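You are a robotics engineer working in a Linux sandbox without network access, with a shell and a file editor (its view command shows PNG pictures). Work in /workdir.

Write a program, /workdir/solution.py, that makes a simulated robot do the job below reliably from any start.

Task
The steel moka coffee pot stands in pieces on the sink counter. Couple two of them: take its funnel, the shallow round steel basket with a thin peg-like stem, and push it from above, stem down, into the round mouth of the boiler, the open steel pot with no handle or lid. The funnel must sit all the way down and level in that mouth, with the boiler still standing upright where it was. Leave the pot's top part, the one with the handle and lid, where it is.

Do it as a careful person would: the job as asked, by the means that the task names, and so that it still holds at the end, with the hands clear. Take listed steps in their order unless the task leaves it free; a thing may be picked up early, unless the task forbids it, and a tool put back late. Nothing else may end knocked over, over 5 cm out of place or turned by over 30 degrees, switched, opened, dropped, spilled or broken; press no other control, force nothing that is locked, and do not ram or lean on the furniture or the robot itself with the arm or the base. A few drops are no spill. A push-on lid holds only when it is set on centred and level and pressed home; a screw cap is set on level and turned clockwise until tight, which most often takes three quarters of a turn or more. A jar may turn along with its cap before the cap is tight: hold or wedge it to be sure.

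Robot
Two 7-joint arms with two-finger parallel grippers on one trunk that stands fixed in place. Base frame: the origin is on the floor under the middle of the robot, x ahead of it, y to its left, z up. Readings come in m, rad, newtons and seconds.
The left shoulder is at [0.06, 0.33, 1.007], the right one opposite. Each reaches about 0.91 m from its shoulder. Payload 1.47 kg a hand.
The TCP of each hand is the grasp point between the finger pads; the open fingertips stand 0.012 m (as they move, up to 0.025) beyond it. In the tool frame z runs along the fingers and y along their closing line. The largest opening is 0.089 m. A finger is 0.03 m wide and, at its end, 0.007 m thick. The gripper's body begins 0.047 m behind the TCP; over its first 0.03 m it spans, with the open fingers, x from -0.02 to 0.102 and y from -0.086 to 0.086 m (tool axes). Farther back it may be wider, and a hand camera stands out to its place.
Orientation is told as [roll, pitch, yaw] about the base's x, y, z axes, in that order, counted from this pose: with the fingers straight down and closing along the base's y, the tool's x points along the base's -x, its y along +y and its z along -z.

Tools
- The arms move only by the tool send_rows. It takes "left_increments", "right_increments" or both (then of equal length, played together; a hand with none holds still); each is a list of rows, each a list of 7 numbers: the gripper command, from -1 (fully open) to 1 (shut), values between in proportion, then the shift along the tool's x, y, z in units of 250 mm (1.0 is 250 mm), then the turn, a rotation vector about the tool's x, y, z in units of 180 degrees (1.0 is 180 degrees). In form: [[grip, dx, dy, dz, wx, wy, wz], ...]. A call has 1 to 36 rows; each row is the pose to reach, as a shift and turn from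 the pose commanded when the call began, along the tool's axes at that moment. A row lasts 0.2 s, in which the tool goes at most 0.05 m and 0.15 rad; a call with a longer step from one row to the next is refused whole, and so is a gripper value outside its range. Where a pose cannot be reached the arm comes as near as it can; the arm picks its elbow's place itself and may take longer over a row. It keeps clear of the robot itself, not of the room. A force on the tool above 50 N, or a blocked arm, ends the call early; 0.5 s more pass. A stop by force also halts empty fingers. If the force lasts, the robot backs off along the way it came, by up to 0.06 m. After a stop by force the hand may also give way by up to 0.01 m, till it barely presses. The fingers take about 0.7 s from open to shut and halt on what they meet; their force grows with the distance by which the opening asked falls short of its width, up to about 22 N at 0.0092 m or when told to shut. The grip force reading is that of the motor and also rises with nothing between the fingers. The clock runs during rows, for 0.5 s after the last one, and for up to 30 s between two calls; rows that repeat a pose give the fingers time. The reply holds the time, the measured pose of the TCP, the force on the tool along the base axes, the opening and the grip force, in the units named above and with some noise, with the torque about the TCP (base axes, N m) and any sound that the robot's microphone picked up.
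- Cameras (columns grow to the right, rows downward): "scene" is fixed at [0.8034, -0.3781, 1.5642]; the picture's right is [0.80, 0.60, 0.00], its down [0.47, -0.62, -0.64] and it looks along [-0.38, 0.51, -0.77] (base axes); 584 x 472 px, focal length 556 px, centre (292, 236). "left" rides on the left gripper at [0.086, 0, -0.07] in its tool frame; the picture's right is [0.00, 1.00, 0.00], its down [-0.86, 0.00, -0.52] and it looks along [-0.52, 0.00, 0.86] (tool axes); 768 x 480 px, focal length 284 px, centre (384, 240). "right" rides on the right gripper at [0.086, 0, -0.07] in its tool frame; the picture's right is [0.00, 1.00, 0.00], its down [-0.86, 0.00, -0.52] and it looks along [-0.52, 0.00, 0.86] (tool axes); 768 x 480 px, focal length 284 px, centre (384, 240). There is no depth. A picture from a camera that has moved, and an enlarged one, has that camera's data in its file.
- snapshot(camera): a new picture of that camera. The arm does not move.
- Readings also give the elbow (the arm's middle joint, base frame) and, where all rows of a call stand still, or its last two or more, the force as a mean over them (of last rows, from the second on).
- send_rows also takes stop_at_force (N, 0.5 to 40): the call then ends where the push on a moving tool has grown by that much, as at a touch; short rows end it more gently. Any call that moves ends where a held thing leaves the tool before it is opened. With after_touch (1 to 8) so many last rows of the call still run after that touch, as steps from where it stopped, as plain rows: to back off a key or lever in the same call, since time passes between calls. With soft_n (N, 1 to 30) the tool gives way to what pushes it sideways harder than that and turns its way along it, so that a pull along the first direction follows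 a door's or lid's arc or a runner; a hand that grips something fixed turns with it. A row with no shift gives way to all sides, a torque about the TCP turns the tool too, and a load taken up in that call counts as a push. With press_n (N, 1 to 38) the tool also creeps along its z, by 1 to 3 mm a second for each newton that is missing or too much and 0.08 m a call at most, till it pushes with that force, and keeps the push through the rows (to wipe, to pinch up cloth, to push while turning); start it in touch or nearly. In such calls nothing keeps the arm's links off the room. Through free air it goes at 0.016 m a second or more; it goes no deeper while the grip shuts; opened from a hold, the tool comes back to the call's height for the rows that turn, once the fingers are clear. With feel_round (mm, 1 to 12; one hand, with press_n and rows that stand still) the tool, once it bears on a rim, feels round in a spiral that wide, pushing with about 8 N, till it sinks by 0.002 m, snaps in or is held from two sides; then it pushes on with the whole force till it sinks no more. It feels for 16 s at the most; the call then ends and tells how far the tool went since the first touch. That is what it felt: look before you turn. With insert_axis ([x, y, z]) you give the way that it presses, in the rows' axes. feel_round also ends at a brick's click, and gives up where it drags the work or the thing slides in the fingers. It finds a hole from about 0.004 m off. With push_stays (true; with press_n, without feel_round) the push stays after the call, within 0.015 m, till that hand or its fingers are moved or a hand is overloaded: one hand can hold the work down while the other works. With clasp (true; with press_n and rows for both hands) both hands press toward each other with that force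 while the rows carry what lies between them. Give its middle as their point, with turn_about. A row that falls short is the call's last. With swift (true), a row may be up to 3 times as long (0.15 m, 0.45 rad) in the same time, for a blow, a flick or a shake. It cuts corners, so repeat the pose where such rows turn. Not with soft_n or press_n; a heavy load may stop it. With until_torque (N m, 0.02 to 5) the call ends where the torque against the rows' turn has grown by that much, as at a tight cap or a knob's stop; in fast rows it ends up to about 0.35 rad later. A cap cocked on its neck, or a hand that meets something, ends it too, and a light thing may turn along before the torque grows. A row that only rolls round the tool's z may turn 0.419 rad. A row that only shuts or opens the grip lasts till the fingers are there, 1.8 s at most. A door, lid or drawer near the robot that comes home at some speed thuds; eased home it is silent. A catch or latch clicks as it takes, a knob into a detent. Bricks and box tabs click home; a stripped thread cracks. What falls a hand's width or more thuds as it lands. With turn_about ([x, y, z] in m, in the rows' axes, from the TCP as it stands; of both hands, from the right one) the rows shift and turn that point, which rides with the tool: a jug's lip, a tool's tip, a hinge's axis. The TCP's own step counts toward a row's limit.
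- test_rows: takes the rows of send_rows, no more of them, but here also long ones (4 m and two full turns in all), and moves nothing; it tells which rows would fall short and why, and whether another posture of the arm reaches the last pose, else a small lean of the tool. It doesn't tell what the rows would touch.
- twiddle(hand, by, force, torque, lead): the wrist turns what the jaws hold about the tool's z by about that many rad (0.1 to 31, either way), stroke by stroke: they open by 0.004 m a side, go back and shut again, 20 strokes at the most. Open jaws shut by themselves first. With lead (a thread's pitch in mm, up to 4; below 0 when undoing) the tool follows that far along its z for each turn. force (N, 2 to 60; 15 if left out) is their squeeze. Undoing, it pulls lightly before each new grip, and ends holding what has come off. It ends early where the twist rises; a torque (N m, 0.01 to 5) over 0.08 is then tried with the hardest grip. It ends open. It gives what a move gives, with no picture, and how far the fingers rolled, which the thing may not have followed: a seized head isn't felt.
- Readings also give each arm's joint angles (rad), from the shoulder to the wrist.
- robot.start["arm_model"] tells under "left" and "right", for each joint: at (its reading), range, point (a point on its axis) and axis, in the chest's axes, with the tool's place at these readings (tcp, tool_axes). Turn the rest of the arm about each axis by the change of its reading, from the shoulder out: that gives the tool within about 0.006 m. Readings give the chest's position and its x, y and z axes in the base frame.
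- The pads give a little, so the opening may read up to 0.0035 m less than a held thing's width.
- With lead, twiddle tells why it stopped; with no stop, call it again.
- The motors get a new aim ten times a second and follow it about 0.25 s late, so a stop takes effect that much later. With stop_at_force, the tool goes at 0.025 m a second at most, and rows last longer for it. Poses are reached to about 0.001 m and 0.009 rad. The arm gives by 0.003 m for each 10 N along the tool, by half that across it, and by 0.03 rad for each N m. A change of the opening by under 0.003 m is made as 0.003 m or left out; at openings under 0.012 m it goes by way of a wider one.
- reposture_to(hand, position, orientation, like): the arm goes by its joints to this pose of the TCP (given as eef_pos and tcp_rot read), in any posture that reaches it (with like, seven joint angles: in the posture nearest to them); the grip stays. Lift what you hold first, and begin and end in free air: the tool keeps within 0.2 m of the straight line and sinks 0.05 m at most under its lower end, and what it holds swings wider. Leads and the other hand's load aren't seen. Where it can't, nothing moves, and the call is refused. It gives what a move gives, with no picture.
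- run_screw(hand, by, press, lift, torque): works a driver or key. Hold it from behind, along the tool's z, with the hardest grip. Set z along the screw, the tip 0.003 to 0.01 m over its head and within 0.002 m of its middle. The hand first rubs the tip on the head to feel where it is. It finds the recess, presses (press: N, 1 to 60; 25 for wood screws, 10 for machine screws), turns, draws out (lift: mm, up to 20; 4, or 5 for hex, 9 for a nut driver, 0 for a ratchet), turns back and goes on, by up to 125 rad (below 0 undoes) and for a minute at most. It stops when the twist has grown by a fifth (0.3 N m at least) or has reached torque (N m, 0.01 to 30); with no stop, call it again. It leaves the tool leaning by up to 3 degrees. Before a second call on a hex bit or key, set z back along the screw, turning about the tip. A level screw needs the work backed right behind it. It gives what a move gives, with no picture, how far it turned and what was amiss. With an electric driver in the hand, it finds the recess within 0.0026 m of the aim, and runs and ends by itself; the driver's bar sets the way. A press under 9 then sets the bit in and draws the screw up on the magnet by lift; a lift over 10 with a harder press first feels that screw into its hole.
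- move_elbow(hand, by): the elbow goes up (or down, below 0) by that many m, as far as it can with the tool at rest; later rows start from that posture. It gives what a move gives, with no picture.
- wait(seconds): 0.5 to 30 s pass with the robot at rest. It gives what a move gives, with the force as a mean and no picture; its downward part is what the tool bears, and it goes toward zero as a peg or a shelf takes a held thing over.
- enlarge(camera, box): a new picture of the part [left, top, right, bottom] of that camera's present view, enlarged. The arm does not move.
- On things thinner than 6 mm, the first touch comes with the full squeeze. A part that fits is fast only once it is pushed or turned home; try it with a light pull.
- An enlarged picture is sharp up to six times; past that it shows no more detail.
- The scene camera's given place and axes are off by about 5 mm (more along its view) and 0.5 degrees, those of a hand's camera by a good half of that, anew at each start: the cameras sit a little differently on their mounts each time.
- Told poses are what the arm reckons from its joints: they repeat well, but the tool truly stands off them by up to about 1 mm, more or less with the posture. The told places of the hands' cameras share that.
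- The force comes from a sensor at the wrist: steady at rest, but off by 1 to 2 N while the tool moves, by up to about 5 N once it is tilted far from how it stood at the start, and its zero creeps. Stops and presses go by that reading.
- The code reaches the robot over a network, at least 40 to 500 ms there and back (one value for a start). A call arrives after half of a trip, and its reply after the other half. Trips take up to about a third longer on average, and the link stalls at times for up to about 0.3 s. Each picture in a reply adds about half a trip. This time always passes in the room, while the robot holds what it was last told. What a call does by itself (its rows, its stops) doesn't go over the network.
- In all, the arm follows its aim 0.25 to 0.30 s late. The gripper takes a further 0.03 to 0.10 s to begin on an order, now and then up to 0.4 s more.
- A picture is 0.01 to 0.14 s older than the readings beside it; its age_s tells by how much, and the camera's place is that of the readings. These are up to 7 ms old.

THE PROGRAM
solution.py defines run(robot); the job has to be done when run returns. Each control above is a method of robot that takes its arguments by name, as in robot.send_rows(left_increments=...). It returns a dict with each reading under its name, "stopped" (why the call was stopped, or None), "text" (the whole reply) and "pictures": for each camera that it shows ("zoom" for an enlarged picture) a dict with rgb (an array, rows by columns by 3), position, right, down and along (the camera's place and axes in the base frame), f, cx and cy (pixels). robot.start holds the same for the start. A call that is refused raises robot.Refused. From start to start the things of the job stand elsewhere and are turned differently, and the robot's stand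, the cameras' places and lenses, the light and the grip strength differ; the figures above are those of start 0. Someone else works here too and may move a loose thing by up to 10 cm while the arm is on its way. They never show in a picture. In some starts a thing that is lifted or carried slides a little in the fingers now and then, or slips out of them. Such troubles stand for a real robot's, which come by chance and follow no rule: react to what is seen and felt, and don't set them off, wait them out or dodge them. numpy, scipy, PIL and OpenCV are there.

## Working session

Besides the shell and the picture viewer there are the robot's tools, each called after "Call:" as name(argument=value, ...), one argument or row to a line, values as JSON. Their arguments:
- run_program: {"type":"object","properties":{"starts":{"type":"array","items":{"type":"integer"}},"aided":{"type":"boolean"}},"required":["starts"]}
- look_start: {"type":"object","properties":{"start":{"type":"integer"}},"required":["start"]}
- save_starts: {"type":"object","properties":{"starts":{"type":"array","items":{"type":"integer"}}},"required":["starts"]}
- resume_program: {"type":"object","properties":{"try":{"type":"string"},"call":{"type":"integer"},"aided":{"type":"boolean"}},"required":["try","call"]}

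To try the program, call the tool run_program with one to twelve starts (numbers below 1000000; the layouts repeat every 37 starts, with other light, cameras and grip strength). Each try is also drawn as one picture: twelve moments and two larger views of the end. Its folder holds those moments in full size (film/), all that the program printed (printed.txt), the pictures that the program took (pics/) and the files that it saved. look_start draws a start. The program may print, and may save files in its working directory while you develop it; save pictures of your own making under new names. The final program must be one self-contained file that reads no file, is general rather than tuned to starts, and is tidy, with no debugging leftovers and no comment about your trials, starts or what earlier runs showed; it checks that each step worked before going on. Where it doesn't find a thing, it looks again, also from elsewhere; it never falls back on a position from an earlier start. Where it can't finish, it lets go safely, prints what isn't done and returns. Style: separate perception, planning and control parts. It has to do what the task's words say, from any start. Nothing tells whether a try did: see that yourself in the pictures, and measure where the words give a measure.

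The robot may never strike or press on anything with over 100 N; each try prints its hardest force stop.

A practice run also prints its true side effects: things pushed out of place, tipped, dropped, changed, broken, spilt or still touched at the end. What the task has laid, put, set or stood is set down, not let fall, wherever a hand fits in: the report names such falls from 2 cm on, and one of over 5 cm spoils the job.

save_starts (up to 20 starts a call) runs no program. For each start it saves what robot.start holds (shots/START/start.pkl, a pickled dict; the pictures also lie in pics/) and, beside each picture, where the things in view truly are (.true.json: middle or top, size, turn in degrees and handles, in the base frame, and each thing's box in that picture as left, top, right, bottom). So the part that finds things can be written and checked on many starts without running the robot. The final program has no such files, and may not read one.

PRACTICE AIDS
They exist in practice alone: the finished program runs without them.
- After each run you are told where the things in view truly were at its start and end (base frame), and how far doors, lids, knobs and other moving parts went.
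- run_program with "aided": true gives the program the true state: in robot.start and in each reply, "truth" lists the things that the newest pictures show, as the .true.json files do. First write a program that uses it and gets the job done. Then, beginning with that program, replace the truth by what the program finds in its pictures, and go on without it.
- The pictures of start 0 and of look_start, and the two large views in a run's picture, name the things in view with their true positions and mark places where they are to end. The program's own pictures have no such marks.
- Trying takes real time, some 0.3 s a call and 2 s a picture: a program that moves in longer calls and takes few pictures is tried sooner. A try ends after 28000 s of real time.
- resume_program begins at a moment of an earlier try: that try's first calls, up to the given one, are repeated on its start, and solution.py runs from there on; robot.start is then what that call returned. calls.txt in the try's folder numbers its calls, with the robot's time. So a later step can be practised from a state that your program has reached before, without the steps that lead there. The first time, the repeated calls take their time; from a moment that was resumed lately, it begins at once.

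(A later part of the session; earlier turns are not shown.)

```bash
cd /workdir && wc -l src/*.py && cat src/a_geometry.py src/b_perception.py
```

```text
  141 src/a_geometry.py
  186 src/b_perception.py
   45 src/c_fit.py
  104 src/d_eyes.py
  235 src/e_planning.py
   86 src/f_control.py
  236 src/g_job.py
 1033 total
"""Couples the funnel of a moka pot into its boiler.

The file has five parts: geometry, perception, planning, control and the job that ties them together.
Lengths are in metres and angles in radians.
"""
from dataclasses import dataclass
from itertools import chain, islice

import cv2
import numpy as np
from scipy import ndimage
from scipy.spatial.transform import Rotation


# ----------------------------------------------------------------------------------------------------
# Geometry
# ----------------------------------------------------------------------------------------------------

UP = np.array([0.0, 0.0, 1.0])
HANDS = ("left", "right")
SIDE = {"left": 1, "right": -1}
COUNTER_HEIGHT = 0.85
SINK_DEPTH = 0.136
SINK_HALF_SIZE = np.array([0.164, 0.157])

# Both parts have their origin in the middle of the rim, with z pointing out of the mouth.
FUNNEL_RADIUS = 0.036
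FUNNEL_BORE = 0.0345
BASKET_HEIGHT = 0.025
BASKET_DEPTH = 0.0247
STEM_RADIUS = 0.0063
FUNNEL_HEIGHT = 0.086
FUNNEL_OUTLINE = np.array([[side * radius, 0, -depth] for side in (-1, 1) for radius, depth in (
    (FUNNEL_RADIUS, 0), (FUNNEL_RADIUS, BASKET_HEIGHT), (STEM_RADIUS, 0.065), (STEM_RADIUS, FUNNEL_HEIGHT))])
LYING_TILT, BALANCED_TILT = np.radians([65, 97])
BOILER_RADIUS = 0.0555
BOILER_HEIGHT = 0.09


class Failure(Exception):
    """The job cannot go on."""


def unit(vectors):
    return vectors / np.linalg.norm(vectors, axis=-1, keepdims=True)


def turn(axis, angle):
    return Rotation.from_euler(axis, angle).as_matrix()


def tipped(heading, tilt):
    """Axes whose z leans by `tilt` towards the heading and whose y stays level."""
    return turn("z", heading) @ turn("y", tilt)


def circle(count):
    return np.arange(count) * 2 * np.pi / count


def compass(count):
    """Level directions, evenly spread."""
    return np.column_stack([np.cos(circle(count)), np.sin(circle(count)), np.zeros(count)])


def sink_radius(offsets):
    """A distance from the middle of the sink that is 1 all along its edge, a rounded square."""
    return np.linalg.norm(offsets[..., :2] / SINK_HALF_SIZE, ord=3.2, axis=-1)


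def angle_between(a, b):
    return np.arccos(np.clip(unit(a) @ unit(b), -1, 1))


def swing(a, b):
    """The shortest rotation that takes the direction a to b."""
    normal = np.cross(a, b) + 1e-12
    return Rotation.from_rotvec(unit(normal) * angle_between(a, b)).as_matrix()


def flat_distance(a, b):
    return np.linalg.norm((a - b)[:2])


def bearing(origin, point):
    return np.arctan2(point[1] - origin[1], point[0] - origin[0])


@dataclass
class Pose:
    at: np.ndarray
    axes: np.ndarray

    @property
    def z(self):
        return self.axes[:, 2]

    @property
    def tilt(self):
        return angle_between(self.z, UP)

    def __matmul__(self, other):
        return Pose(self.place(other.at), self.axes @ other.axes)

    def place(self, points):
        return self.at + points @ self.axes.T

    def inverse(self):
        return Pose(-self.axes.T @ self.at, self.axes.T)

    def shifted(self, shift):
        return Pose(self.at + shift, self.axes)

    def at_height(self, height):
        return self.shifted((height - self.at[2]) * UP)

    def spun(self, angle):
        return Pose(self.at, self.axes @ turn("z", angle))

    def angle_to(self, other):
        return np.arccos(np.clip((np.sum(self.axes * other.axes) - 1) / 2, -1, 1))


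def steps_along(path, step):
    """Poses from the first of a path through the others, at most `step` and a small turn apart."""
    for start, end in zip(path, path[1:]):
        shift, rotation = end.at - start.at, Rotation.from_matrix(start.axes.T @ end.axes).as_rotvec()
        count = max(1, int(np.ceil(max(np.linalg.norm(shift) / step, np.linalg.norm(rotation) / 0.13))))
        for share in np.arange(1, count + 1) / count:
            yield Pose(start.at + share * shift, start.axes @ Rotation.from_rotvec(share * rotation).as_matrix())


def resting_funnel(place, heading, tilt):
    """The funnel with its rim over a place and its lowest point level with that place."""
    axes = tipped(heading, tilt)
    return Pose(place - np.min(FUNNEL_OUTLINE @ turn("y", tilt)[2]) * UP, axes)


def tool_pose(readings, hand):
    axes = Rotation.from_euler("xyz", readings[hand + "_tcp_rot"]).as_matrix() @ np.diag([-1.0, 1.0, -1.0])
    return Pose(np.array(readings[hand + "_eef_pos"], float), axes)


# ----------------------------------------------------------------------------------------------------
# Perception: wire models of the parts, matched against the edges in the pictures
# ----------------------------------------------------------------------------------------------------
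# A wire is an array of rows [point, tangent]: places on an edge, and the way the edge runs there.

def segment(start, end, count):
    start, end = np.array(start, float), np.array(end, float)
    points = start + np.outer((np.arange(count) + 0.5) / count, end - start)
    return np.stack([points, np.tile(unit(end - start), (count, 1))], axis=1)


def polygon(corners):
    return np.concatenate([segment(a, b, 3) for a, b in zip(corners, np.roll(corners, -1, axis=0))])


def ring(radii, height):
    """A level polygon of twenty corners, which take the given radii in turn."""
    return polygon(compass(20) * np.resize(radii, (20, 1)) + height * UP)


def flanks(top, bottom, eye, count):
    """The two outlines, seen from the eye, of a cone between two (radius, height) pairs."""
    slope = (bottom[0] - top[0]) / (top[1] - bottom[1])
    cosine = (top[0] - slope * (eye[2] - top[1])) / (np.hypot(eye[0], eye[1]) + 1e-9)
    if abs(cosine) >= 1:
        return np.zeros((0, 2, 3))
    angles = np.arctan2(eye[1], eye[0]) + np.arccos(cosine) * np.array([-1, 1])
    return np.concatenate([segment(*([r * np.cos(a), r * np.sin(a), z] for r, z in (top, bottom)), count)
                           for a in angles])


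def sight_radius(wire, eye, height):
    """How far from the axis the lines of sight to the wire cross the given height."""
    points = wire[:, 0]
    share = (height - points[:, 2:]) / (eye[2] - points[:, 2:] + 1e-9)
    return np.linalg.norm((points + share * (eye - points))[:, :2], axis=1)


def faces_eye(wire, eye):
    points = wire[:, 0, :2]
    return np.sum(points * (eye[:2] - points), axis=1) > 0


class Funnel:
    name = "funnel"
    period = np.pi / 10
    outer, inner = ring(FUNNEL_RADIUS, 0), ring(FUNNEL_BORE, 0)
    floor, bottom = ring(FUNNEL_BORE, -BASKET_DEPTH), ring(FUNNEL_RADIUS, -BASKET_HEIGHT)

    def edges(self, eye):
        above, below = eye[2] > 0, eye[2] < -BASKET_HEIGHT
        stem = flanks((STEM_RADIUS, -BASKET_HEIGHT), (STEM_RADIUS, -FUNNEL_HEIGHT), eye, 14)
        wires = [self.outer[above | faces_eye(self.outer, eye)],
                 self.bottom[below | faces_eye(self.bottom, eye)],
                 flanks((FUNNEL_RADIUS, 0), (FUNNEL_RADIUS, -BASKET_HEIGHT), eye, 6),
                 stem[below | (sight_radius(stem, eye, -BASKET_HEIGHT) > FUNNEL_RADIUS)]]
        if above:
            wires += [self.inner, self.floor[sight_radius(self.floor, eye, 0) < FUNNEL_BORE]]
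        return np.concatenate(wires)


class Boiler:
    name = "boiler"
    period = np.pi / 5
    outer, inner = ring([0.0445, 0.0419], 0), ring([0.0415, 0.039], 0)

    def edges(self, eye):
        wires = [self.outer, self.inner]
        if np.hypot(eye[0], eye[1]) > 0.15:
            wires.append(flanks((0.0425, 0), (BOILER_RADIUS, -BOILER_HEIGHT), eye, 10))
        return np.concatenate(wires)


class Sink:
    outline = polygon(compass(40) / sink_radius(compass(40))[:, None])

    def edges(self, eye):
        return self.outline


class OpenFingers:
    """The fingers in the tool's frame, as the hand's own camera sees them."""

    def edges(self, eye):
        wires = []
        for side in (-1, 1):
            pad, groove, back = side * np.array([0.0444, 0.0467, 0.0516])
            wires += [segment([0.0111, pad, 0.0102], [-0.0114, pad, 0.0102], 14),
                      segment([-0.0144, pad, 0.0072], [-0.0144, pad, -0.0237], 22),
                      segment([0.0156, back, 0.0072], [0.0156, back, -0.025], 22),
                      segment([0.0156, groove, 0.0072], [0.0156, groove, -0.025], 14),
                      segment([0.0156, groove + side * 0.001, -0.028], [0.0156, back - side * 0.0005, -0.028], 8)]
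        return np.concatenate(wires)


FUNNEL, BOILER, SINK, FINGERS = Funnel(), Boiler(), Sink(), OpenFingers()


class View:
    """One picture with the geometry of its camera."""

    def __init__(self, camera, picture, mount_error):
        self.camera = camera
        u, _, vt = np.linalg.svd(np.array([picture["right"], picture["down"], picture["along"]], float))
        self.axes = u @ vt
        self.eye = np.array(picture["position"], float) + mount_error @ self.axes
        self.focal = picture["f"]
        self.matrix = np.array([[self.focal, 0, picture["cx"] - 0.5],
                                [0, self.focal, picture["cy"] - 0.5], [0, 0, 1]]) @ self.axes
        self.size = np.array(picture["rgb"].shape[1::-1])
        self.fields = {0: self.edge_field(picture["rgb"])}

    @staticmethod
    def edge_field(rgb):
        """The gradient with its angle doubled: light and dark edges count alike, and speckle cancels."""
        smooth = cv2.GaussianBlur(16 * np.sqrt(rgb.astype(np.float32)), (0, 0), 0.7)
        gx, gy = cv2.Sobel(smooth, -1, 1, 0, scale=1 / 8), cv2.Sobel(smooth, -1, 0, 1, scale=1 / 8)
        xx, yy, xy = (gx * gx).mean(axis=2), (gy * gy).mean(axis=2), (gx * gy).mean(axis=2)
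        contrast = (xx + yy + cv2.GaussianBlur(xx + yy, (0, 0), 2.5)) / 2 + 4
        return np.dstack([(xx - yy) / contrast, 2 * xy / contrast])

    def field(self, blur):
        if blur not in self.fields:
            self.fields[blur] = cv2.GaussianBlur(self.fields[0], (0, 0), blur)
        return self.fields[blur]

    def project(self, points):
        rays = (points - self.eye) @ self.matrix.T
        return rays[..., :2] / np.maximum(rays[..., 2:], 1e-3)

    def pixels_per_metre(self, point):
        return self.focal / max((point - self.eye) @ self.axes[2], 1e-3)

    def blur(self, point, length):
        """A length at this point in pixels, rounded to halves."""
        return round(2 * length * self.pixels_per_metre(point)) / 2

    def shows(self, point, margin=0):
        pixel = self.project(point)
        return bool(np.all(pixel > margin) and np.all(pixel < self.size - margin))

    def match(self, model, pose, shifts, turns=None, blur=0):
        """How well the picture's edges run along the model's, for each shift (and small turn) of the pose.

        All directions count about alike, so that one long straight edge cannot pass for a part.
        """
        points, tangents = (model.edges(pose.inverse().place(self.eye)) @ pose.axes.T).transpose(1, 0, 2)
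        run = unit(self.project(pose.at + points + 1e-4 * tangents) - self.project(pose.at + points) + 1e-9)
        wanted = np.column_stack([run[:, 1] ** 2 - run[:, 0] ** 2, -2 * run[:, 0] * run[:, 1]])
        rarity = 1 / np.square(1 + wanted @ wanted.T).sum(axis=1, keepdims=True)
        wanted = (wanted * rarity / rarity.sum()).astype(np.float32)
        if turns is not None:
            points = points @ Rotation.from_rotvec(turns).as_matrix().transpose(0, 2, 1)
        offsets = (points @ self.matrix.T).astype(np.float32)
        origins = ((pose.at + shifts - self.eye) @ self.matrix.T).astype(np.float32)
        u, v, depth = (origins[:, None, i] + offsets[..., i] for i in range(3))
        depth = np.maximum(depth, 1e-3)
        found = cv2.remap(self.field(blur), u / depth, v / depth, cv2.INTER_LINEAR)
        return found.reshape(len(shifts), -1) @ wanted.ravel()


def grid(*ranges):
    return np.stack(np.meshgrid(*ranges, indexing="ij"), axis=-1).reshape(-1, len(ranges))


def maximise(score, spread, rounds=8, samples=200):
    """Cross-entropy search round zero for the best argument of a vectorised function."""
    random = np.random.default_rng(0)
    mean, covariance = np.zeros(len(spread)), np.diag(np.square(spread))
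    for _ in range(rounds):
        trials = random.multivariate_normal(mean, covariance, samples)
        trials[0] = mean
        best = trials[np.argsort(-score(trials))[:samples // 10]]
        mean, covariance = best.mean(axis=0), 0.7 * np.cov(best.T) + 0.3 * covariance
    return mean


def mount_error(readings, hand):
    """How far a hand's camera sits from its told place, in its own axes, judged by the open fingers."""
    view, tool = View(hand, readings["pictures"][hand], np.zeros(3)), tool_pose(readings, hand)
    shifts = grid(*[np.linspace(-0.009, 0.009, 19)] * 3)
    seen = tool.shifted(shifts[view.match(FINGERS, tool, shifts, blur=1.5).argmax()])
    seen = seen.shifted(maximise(lambda trials: view.match(FINGERS, seen, trials), [0.0007] * 3))
    return view.axes @ (tool.at - seen.at)
```

```bash
cd /workdir && cat src/c_fit.py src/d_eyes.py
```

```text
@dataclass
class Sighting:
    pose: Pose
    score: float


def best_of(sightings, count):
    return sorted(sightings, key=lambda sighting: -sighting.score)[:count]


def sweep(view, model, guess, reach):
    """The best place for the guess within `reach` of it, sideways."""
    steps = np.arange(-reach, reach + 1e-6, 0.001)
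    shifts = grid(steps, steps, [0.0])
    scores = view.match(model, guess, shifts, blur=view.blur(guess.at, 0.0006))
    return Sighting(guess.shifted(shifts[scores.argmax()]), scores.max())


def polish(views, model, pose, grain, rises, tilts):
    """Improves a pose that is off by about `grain`; its height and tilt change only where allowed."""
    shift = grain * np.array([1, 1, 1.5 * rises])
    rotation = grain * 30 * np.array([[tilts], [tilts], [1]]) * pose.axes.T

    def score(trials):
        shifts, turns = trials[:, :3] * shift, trials[:, 3:] @ rotation
        return np.mean([view.match(model, pose, shifts, turns, view.blur(pose.at, grain / 2)) for view in views], axis=0)

    change = maximise(score, np.ones(6))
    better = Pose(pose.at + change[:3] * shift, Rotation.from_rotvec(change[3:] @ rotation).as_matrix() @ pose.axes)
    return Sighting(better, float(score(change[None])[0]))


def fit(view, model, guesses, reach, rise=0.0, tilts=False):
    """The part's pose near one of the guesses: within `reach` sideways and about `rise` in height."""
    heights = np.linspace(-rise, rise, 2 * round(rise / 0.004) + 1)
    starts = []
    for guess in guesses:
        sight = unit(view.eye - guess.at)
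        starts += [sweep(view, model, guess.spun(spin).shifted(sight * height / sight[2]), reach)
                   for height in heights for spin in np.arange(4) / 4 * model.period]
    for grain, count in ((0.0012, 8), (0.0007, 4), (0.0004, 2)):
        starts = [polish([view], model, start.pose, grain, rise > 0, tilts) for start in best_of(starts, count)]
    return best_of(starts, 1)[0]


SURE_SCORE, FAIR_SCORE = 0.5, 0.4
WORKSPACE = ((0.2, -0.6), (1.1, 0.7))
UPRIGHT_FUNNEL = [resting_funnel(COUNTER_HEIGHT * UP, 0, 0)]
UPRIGHT_BOILER = [Pose((COUNTER_HEIGHT + BOILER_HEIGHT) * UP, turn("z", share * BOILER.period))
                  for share in np.arange(3) / 3]


def score_map(view, model, rest, xs, ys, tile=32):
    """The match of a resting pose at each place of a grid, allowing for the camera's error."""
    scores = np.zeros((len(xs), len(ys)), np.float32)
    for i in range(0, len(xs), tile):
        for j in range(0, len(ys), tile):
            places = grid(xs[i:i + tile], ys[j:j + tile], [0.0])
            middle = places.mean(axis=0)
            if view.shows(rest.at + middle, margin=-40):
                patch = scores[i:i + tile, j:j + tile]
                patch[:] = view.match(model, rest.shifted(middle), places - middle, blur=1).reshape(patch.shape)
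    return ndimage.maximum_filter(scores, 5 if view.camera in HANDS else 9)


def likely_poses(views, model, rests, corners, count):
    """The resting poses between two corners that the views support best together, each at a place of its own."""
    xs, ys = (np.arange(corners[0][i], corners[1][i], 0.003) for i in range(2))
    totals = np.array([sum(score_map(view, model, rest, xs, ys) for view in views) for rest in rests])
    poses = []
    for _ in range(count):
        peak = np.argwhere(totals == totals.max())
        which, (i, j) = peak[0, 0], np.round(np.median(peak[:, 1:], axis=0)).astype(int)
        poses.append(rests[which].shifted(np.array([xs[i], ys[j], 0])))
        totals[:, max(i - 8, 0):i + 9, max(j - 8, 0):j + 9] = 0
    return poses


def find_sink(views):
    """The middle of the sink at the height of the counter, or None."""
    guess = likely_poses(views, SINK, [Pose(COUNTER_HEIGHT * UP, np.eye(3))], WORKSPACE, count=1)[0]
    nearest = min(views, key=lambda view: np.linalg.norm(view.eye - guess.at))
    seen = sweep(nearest, SINK, guess, 0.012)
    return seen.pose.at if seen.score > SURE_SCORE else None


def fit_fallen_funnel(views, corners):
    """The funnel, standing or lying on the level area between two corners, as one camera saw it from several places."""
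    ways = [(0, 0), (0, np.pi)] + [(heading, tilt) for heading in circle(36) for tilt in (LYING_TILT, BALANCED_TILT)]
    rests = [resting_funnel(corners[0][2] * UP, *way) for way in ways]
    poses = [pose for rest in rests for pose in likely_poses(views, FUNNEL, [rest], corners, count=2)]
    for grain, count in ((0.003, 40), (0.0015, 12), (0.0007, 1)):
        sightings = best_of([polish(views, FUNNEL, pose, grain, True, True) for pose in poses], count)
        poses = [seen.pose for seen in sightings]
    return sightings[0]


class Eyes:
    """Takes the pictures and finds the parts in them."""

    def __init__(self, robot):
        self.robot = robot
        self.errors = {hand: mount_error(robot.start, hand) for hand in HANDS} | {"scene": np.zeros(3)}

    def look(self, camera):
        return View(camera, self.robot.snapshot(camera=camera)["pictures"][camera], self.errors[camera])

    def close_up(self, view, point):
        """The view itself if the point is near, else an enlargement round that point."""
        scale = view.pixels_per_metre(point)
        if scale > 1500:
            return view
        half = 0.08 * scale * np.array([[-1], [1]])
        box = np.clip(view.project(point) + half, 0, view.size).astype(int).ravel().tolist()
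        picture = self.robot.enlarge(camera=view.camera, box=box)["pictures"]["zoom"]
        return View(view.camera, picture, self.errors[view.camera])

    def track(self, view, model, guesses, reach, rise=0.0, tilts=False):
        """Fits a part near the guesses in a camera's present view."""
        if not view.shows(guesses[0].at, margin=5):
            return Sighting(guesses[0], 0.0)
        return fit(self.close_up(view, guesses[0].at), model, guesses, reach, rise, tilts)

    def search(self, views, model, rests):
        """Where on the counter the part stands, or None. The hands' cameras are the more exact ones."""
        for guess in likely_poses(views, model, rests, WORKSPACE, count=4):
            sightings = {view.camera: self.track(view, model, [guess], 0.02, 0.004) for view in views}
            sure = {camera: seen for camera, seen in sightings.items() if seen.score > SURE_SCORE}
            if sure:
                return best_of([seen for camera, seen in sure.items() if camera in HANDS] or sure.values(), 1)[0].pose
        return None


class Watch:
    """Tells from cameras that stand still whether the boiler stays in its place while the hand hides it."""

    def __init__(self, eyes, cameras, boiler):
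        self.eyes = eyes
        sightings = {camera: eyes.track(eyes.look(camera), BOILER, [boiler], 0.02, 0.008) for camera in cameras}
        self.first = {camera: seen for camera, seen in sightings.items() if seen.score > FAIR_SCORE}

    def sees_no_change(self):
        for camera, first in self.first.items():
            seen = self.eyes.track(self.eyes.look(camera), BOILER, [first.pose], 0.012)
            if seen.score > 0.3 * first.score and flat_distance(seen.pose.at, first.pose.at) < 0.002:
                return True
        return not self.first
```

```bash
cd /workdir && cat src/e_planning.py src/f_control.py
```

```text
# ----------------------------------------------------------------------------------------------------
# Planning: hand poses from part poses
# ----------------------------------------------------------------------------------------------------

SHOULDERS = {hand: np.array([0.06, 0.33 * SIDE[hand], 1.007]) for hand in HANDS}
CARRY_HEIGHT = 0.12
BEST_LEAN, MOST_LEAN = np.radians(35), np.radians(66)

# Places of the left hand as (x, y, z, heading, lean); the right hand takes their mirror image.
LOOKOUTS = [(0.42, 0.25, 1.18, -0.3, 0.87), (0.5, 0.38, 1.2, -0.5, 0.7), (0.36, 0.17, 1.22, 0.3, 0.7)]

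# The open hand as balls (x, y, z, radius) in the tool's frame: fingertips, fingers, links, camera, palm and wrist.
HAND_BALLS = np.array([(x, y, 0.017, 0.006) for x in (-0.011, 0.011) for y in (-0.048, 0.048)]
                      + [(0, y, -0.03, 0.022) for y in (-0.052, 0.052)]
                      + [(0, y, -0.064, 0.028) for y in (-0.066, 0.066)]
                      + [(0.086, 0, -0.066, 0.036), (0, 0, -0.095, 0.054), (0, 0, -0.128, 0.06),
                         (0, 0, -0.17, 0.06), (0, 0, -0.25, 0.07)])


def tool_axes(heading, lean):
    """The fingers point down, leaning towards the heading, with the camera on that side."""
    return tipped(heading, -lean) @ np.diag([1.0, -1.0, -1.0])


def lookout(hand, place):
    x, y, z, heading, lean = place
    return Pose(np.array([x, SIDE[hand] * y, z]), tool_axes(SIDE[hand] * heading, lean))


def way_to_lookout(hand, tool, wrist_angle, place):
    """A path that rolls the wrist through the middle of its range, not against its stops."""
    end = lookout(hand, place)
    return [tool.shifted((end.at - tool.at) / 2).spun(SIDE[hand] * wrist_angle / 2), end]


def watch_post(hand, boiler):
    """Where the free hand is out of the way and has the boiler in view."""
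    at = np.array([0.36, SIDE[hand] * 0.5, 1.2])
    return Pose(at, tool_axes(np.clip(bearing(at, boiler.at), -0.8, 0.8), 0.95))


def spare_reach(hand, tool):
    """How much farther the arm could stretch at this pose."""
    wrist = tool.at - 0.247 * tool.z - SHOULDERS[hand]
    along = wrist @ tool.z
    return 0.649 - np.hypot(along, np.linalg.norm(wrist - along * tool.z) - 0.076)


def above(hand, point, height):
    """The tool over a point with its camera looking down, or leaning as much farther as its reach asks for."""
    heading = bearing(SHOULDERS[hand], point)
    tools = [Pose(point + height * UP, tool_axes(heading, lean)) for lean in np.arange(BEST_LEAN, 1.3, 0.05)]
    return next((tool for tool in tools if spare_reach(hand, tool) > 0.02), tools[-1])


def backed_off(tool, distance):
    """The tool drawn back from a grasp, as nearly upward as it can without brushing what is between its jaws."""
    closing = tool.axes[:, 1]
    return tool.shifted(distance * unit(UP - closing[2] * closing))


def lifted(tool):
    """The pose over this one from which the hand can travel with the funnel."""
    rise = np.clip(COUNTER_HEIGHT + BOILER_HEIGHT + CARRY_HEIGHT - tool.at[2], 0, CARRY_HEIGHT)
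    tool = backed_off(tool, rise)
    return tool.at_height(max(tool.at[2], COUNTER_HEIGHT + 0.15))


def holding(held, funnel):
    """The tool's pose that brings the held funnel to the given pose, with the jaws closing along that pose's y."""
    ahead = unit(np.cross(held.z, [0.0, 1.0, 0.0]))
    axes = funnel.axes @ np.array([ahead, np.cross(held.z, ahead), held.z])
    return Pose(funnel.at - axes @ held.at, axes)


def following(tool, expected, seen):
    """The tool's pose that is to the funnel as seen what `tool` is to the funnel as expected."""
    rotation = swing(expected.z, seen.z)
    return Pose(seen.at + rotation @ (tool.at - expected.at), rotation @ tool.axes)


def fingertip_drop(tool, length):
    """How far the lowest corner of the fingers, `length` beyond the grasp point, lies below that point."""
    return length * -tool.z[2] + 0.015 * abs(tool.axes[2, 0])


def slid_poses(held):
    """Where the funnel may be in the fingers after a slide along its axis or a swing between the pads."""
    return [Pose(turn("y", angle) @ (held.at - slide * held.z), turn("y", angle) @ held.axes)
            for slide in (0, 0.01, 0.02) for angle in (0, -0.15, 0.15)]


class Room:
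    """The free space over the counter and in the sink. Lengths are counted from the middle of the sink's edge."""

    WALL = 0.245
    SINK_LIP, SINK_ROUNDING = 0.006, 0.07
    # Upright cylinders (x, y, radius, bottom, top) round the tap, its spout and the kettle's corner.
    KEEP_OUT = [(0.195, 0.017, 0.045, 0.17, 0.41), (0.115, 0.025, 0.05, 0.32, 0.41), (0.14, -0.52, 0.085, 0, 0.24)]
    FREE_SPOTS = np.array([(-0.07, -0.29, 0), (0, -0.29, 0), (0.06, -0.29, 0), (-0.07, -0.46, 0)])

    def __init__(self, sink, boiler):
        self.sink, self.boiler = sink, boiler

    def gaps(self, points):
        """How far each point is from the nearest obstacle."""
        x, y, z = (points - self.sink).T
        inset = (1 - sink_radius(points - self.sink)) * SINK_HALF_SIZE.mean() - self.SINK_LIP
        bowl = self.SINK_ROUNDING - np.hypot(np.maximum(self.SINK_ROUNDING - inset, 0),
                                             np.maximum(self.SINK_ROUNDING - SINK_DEPTH - z, 0))
        gaps = [np.where(z > 0, np.hypot(z, np.maximum(inset, 0)), bowl), self.WALL - x]
        boiler = (*(self.boiler.at - self.sink)[:2], BOILER_RADIUS, 0, BOILER_HEIGHT)
        for middle_x, middle_y, radius, bottom, top in self.KEEP_OUT + [boiler]:
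            gaps.append(np.max([np.hypot(x - middle_x, y - middle_y) - radius, bottom - z, z - top], axis=0))
        return np.min(gaps, axis=0)

    def allows(self, hand, *path):
        """Whether the hand can pass through these poses, by the length of its arm and without touching anything."""
        return (all(spare_reach(hand, tool) > 0.015 for tool in path)
                and all(np.all(self.gaps(tool.place(HAND_BALLS[:, :3])) > HAND_BALLS[:, 3])
                        for tool in chain(path, steps_along(path, 0.03))))

    def free_spot(self):
        """A place on the counter where the funnel can lie, clear of the boiler."""
        return max(self.sink + self.FREE_SPOTS, key=lambda spot: min(flat_distance(spot, self.boiler.at), 0.16))

    def landing_areas(self, aside):
        """Where a fallen funnel may lie, as (poses to look down from, two corners): the counter, and the sink."""
        counter = [(-0.2, -0.45, 0.27), (-0.14, -0.3, 0.27), (-0.2, -0.15, 0.25)], [(-0.24, -0.75, 0), (0.24, 0.22, 0)]
        sink = ([(-0.06, -0.09, 0.13), (-0.15, 0, 0.15), (-0.07, 0.08, 0.13)],
                [(-0.14, -0.14, -SINK_DEPTH), (0.14, 0.14, -SINK_DEPTH)])
        for points, corners in (counter, sink):
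            yield [Pose(point + aside, tool_axes(0, BEST_LEAN)) for point in self.sink + points], self.sink + corners


@dataclass
class Grasp:
    """A way to hold the funnel: its pose in the tool's frame, and the width between the jaws."""
    held: Pose
    width: float
    suits_boiler: bool
    cost: float


def all_grasps():
    """The ways to take the funnel. Only a grasp across the rim, from its open side, lets it enter the boiler."""
    basket, stem = 2 * FUNNEL_BORE, 2 * STEM_RADIUS
    for depth, shortfall, width in ((-0.001, 0, basket), (0.012, 0, basket), (0.026, 0, basket), (0.058, 0.01, stem)):
        for lean in np.radians(np.arange(-175, 181, 5)):
            axes = tool_axes(0, lean)
            held = Pose(-depth * UP - shortfall * axes[:, 2], axes).inverse()
            x, _, z = held.place(FUNNEL_OUTLINE).T
            meets_palm = np.any((z < -0.042) & (x > -0.025))
            if depth < 0 and 0.4 < lean < MOST_LEAN:
                yield Grasp(held, width, True, abs(lean - BEST_LEAN))
            elif depth > 0 and not meets_palm:
                yield Grasp(held, width, False, 10 + 5 * depth)
    for roll in (-np.pi / 2, np.pi / 2):
        pinch = Pose(np.array([-FUNNEL_BORE, 0, -BASKET_HEIGHT / 2]), tool_axes(0, np.pi / 2)).spun(roll)
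        yield Grasp(pinch.inverse(), BASKET_HEIGHT, False, 20)


def hand_poses(hand, funnel, helds):
    """For each hold, (cost, pose) of the hand on all sides of the funnel's axis where its fingers point downward."""
    easy = above(hand, funnel.at, 0)
    level = Pose(funnel.at, tipped(bearing(np.zeros(3), funnel.z), funnel.tilt))
    sides = [level.spun(angle) for angle in circle(24)]
    for held in helds:
        tools = (side @ held.inverse() for side in sides)
        yield [(2 * abs(tool.axes[2, 1]) + 0.4 * tool.angle_to(easy), tool) for tool in tools
               if -tool.z[2] > np.cos(MOST_LEAN) and abs(tool.axes[2, 1]) < 0.5]


def ways_in(room, hand, held):
    """Poses of the funnel in the boiler's mouth, for each side from which the hand can bring it there."""
    for offset in (0, -0.5, 0.5, -1, 1):
        seat = Pose(room.boiler.at, turn("z", bearing(SHOULDERS[hand], room.boiler.at) + SIDE[hand] * offset))
        if room.allows(hand, *(holding(held, seat.shifted(height * UP)) for height in (0.035, CARRY_HEIGHT))):
            yield seat


def ways_down(room, hand, held):
    """Paths that lay the held funnel on the counter, best with its mouth half to the arm, for a new grasp."""
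    spot = room.free_spot()
    homeward = bearing(spot, SHOULDERS[hand])
    for offset in (-0.8, 0.8, -0.4, 0.4, -1.2, 1.2, 0, -1.6, 1.6, -2, 2, -2.5, 2.5, np.pi):
        for tilt in LYING_TILT + np.array([0, 0.35, 0.7]):
            poses = next(hand_poses(hand, resting_funnel(spot, homeward + offset, tilt), [held]))
            for _, tool in sorted(poses, key=lambda pose: pose[0]):
                if room.allows(hand, tool, lifted(tool)):
                    yield [above(hand, spot, 0.2), lifted(tool), tool]
                    break


@dataclass
class Plan:
    """A hand takes the funnel at the pose `pick`, to bring it to `seat` or else to lay it down for a better grasp."""
    hand: str
    grasp: Grasp
    pick: Pose
    seat: Pose | None
    path: list


def ranked_picks(room, funnel, tried):
    """All (hand, grasp, pose of the tool) that come at the funnel from above: the easy and untried ones first."""
    def repeats(tool):
        return sum(flat_distance(tool.at, old.at) < 0.02 and tool.angle_to(old) < 0.3 for old in tried)

    grasps, picks = list(all_grasps()), []
    for hand in HANDS:
        distance = max(flat_distance(SHOULDERS[hand], point) for point in (funnel.at, room.boiler.at))
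        for grasp, poses in zip(grasps, hand_poses(hand, funnel, [grasp.held for grasp in grasps])):
            picks += [(cost + grasp.cost + 2 * distance + 6 * repeats(tool), hand, grasp, tool) for cost, tool in poses]
    return [pick[1:] for pick in sorted(picks, key=lambda pick: pick[0])]


def plans(room, funnel, tried):
    """The ways to move the funnel on, the best first."""
    for hand, grasp, pick in ranked_picks(room, funnel, tried):
        retreat = [pick, backed_off(pick, CARRY_HEIGHT), lifted(pick)]
        if not room.allows(hand, *retreat):
            continue
        if grasp.suits_boiler:
            first = above(hand, room.boiler.at, CARRY_HEIGHT)
            ends = ((seat, [holding(grasp.held, seat.shifted(height * UP)) for height in (CARRY_HEIGHT, 0.02)])
                    for seat in ways_in(room, hand, grasp.held))
        else:
            first = above(hand, room.free_spot(), 0.2)
            ends = ((None, path) for path in ways_down(room, hand, grasp.held))
        for seat, onward in islice(ends, 3):
            if room.allows(hand, first, retreat[-1], *onward[:-1]):
                yield Plan(hand, grasp, pick, seat, [first, *retreat[:0:-1], *retreat, *onward])


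# ----------------------------------------------------------------------------------------------------
# Control: rows for the arms
# ----------------------------------------------------------------------------------------------------

OPEN, SHUT = -1.0, 1.0
MOST_ROWS = 36


class Setback(Exception):
    """A step did not work; the job may go on after a new look."""


class Arms:
    """Moves the hands and keeps their newest readings."""

    def __init__(self, robot):
        self.robot = robot
        self.readings = dict(robot.start)
        self.grips = dict.fromkeys(HANDS, OPEN)

    def pose(self, hand):
        return tool_pose(self.readings, hand)

    def width(self, hand):
        return self.readings[hand + "_gripper_width"]

    def wrist_angle(self, hand):
        return self.readings[hand + "_joint angles"][6]

    def holds_something(self, hand):
        """Lets fingers that are told to shut come to rest, and tells whether something is between them."""
        if self.grips[hand] == OPEN:
            return False
        self.grip(hand, SHUT)
        return self.width(hand) > 0.005

    def rows(self, tracks, first=0):
        """One call's rows for lists of poses, from the given row on; a hand stays where its list ends."""
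        numbers = range(first, min(first + MOST_ROWS, max(map(len, tracks.values()))))
        rows = {}
        for hand, track in tracks.items():
            steps = [self.pose(hand).inverse() @ track[min(number, len(track) - 1)] for number in numbers]
            rows[hand + "_increments"] = [[self.grips[hand], *(step.at / 0.25).tolist(),
                                           *(Rotation.from_matrix(step.axes).as_rotvec() / np.pi).tolist()]
                                          for step in steps]
        return rows

    def can_follow(self, paths):
        return "fall short" not in self.robot.test_rows(**self.rows(paths))["text"]

    def send(self, paths, step=0.04, **options):
        """Leads each hand through its list of poses. Returns why the move was stopped, or None."""
        tracks = {hand: list(steps_along([self.pose(hand), *path], step)) for hand, path in paths.items()}
        for first in range(0, max(map(len, tracks.values())), MOST_ROWS):
            self.readings.update(self.robot.send_rows(**self.rows(tracks, first), **options))
            if self.readings["stopped"]:
                break
        return self.readings["stopped"]

    def move_both(self, paths, step=0.04):
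        stopped = self.send(paths, step)
        if stopped:
            raise Setback(f"a move was stopped: {stopped}")
        for hand, path in paths.items():
            self.check_arrival(hand, path[-1])

    def check_arrival(self, hand, aim):
        if np.linalg.norm(self.pose(hand).at - aim.at) > 0.008 or self.pose(hand).angle_to(aim) > 0.1:
            raise Setback(f"the {hand} hand fell short of its aim")

    def move(self, hand, *path, step=0.04):
        self.move_both({hand: path}, step)

    def creep(self, hand, *path):
        """Moves slowly, and stops at anything in the way. Tells whether the way was free."""
        return not self.send({hand: path}, 0.005, stop_at_force=4)

    def touch(self, hand, depth, force):
        """Lowers the hand by `depth` at most, until it pushes with `force`. Tells whether it was stopped."""
        return bool(self.send({hand: [self.pose(hand).shifted(-depth * UP)]}, 0.002, stop_at_force=force))

    def grip(self, hand, command):
        self.grips[hand] = command
        self.send({hand: [self.pose(hand)]})
```

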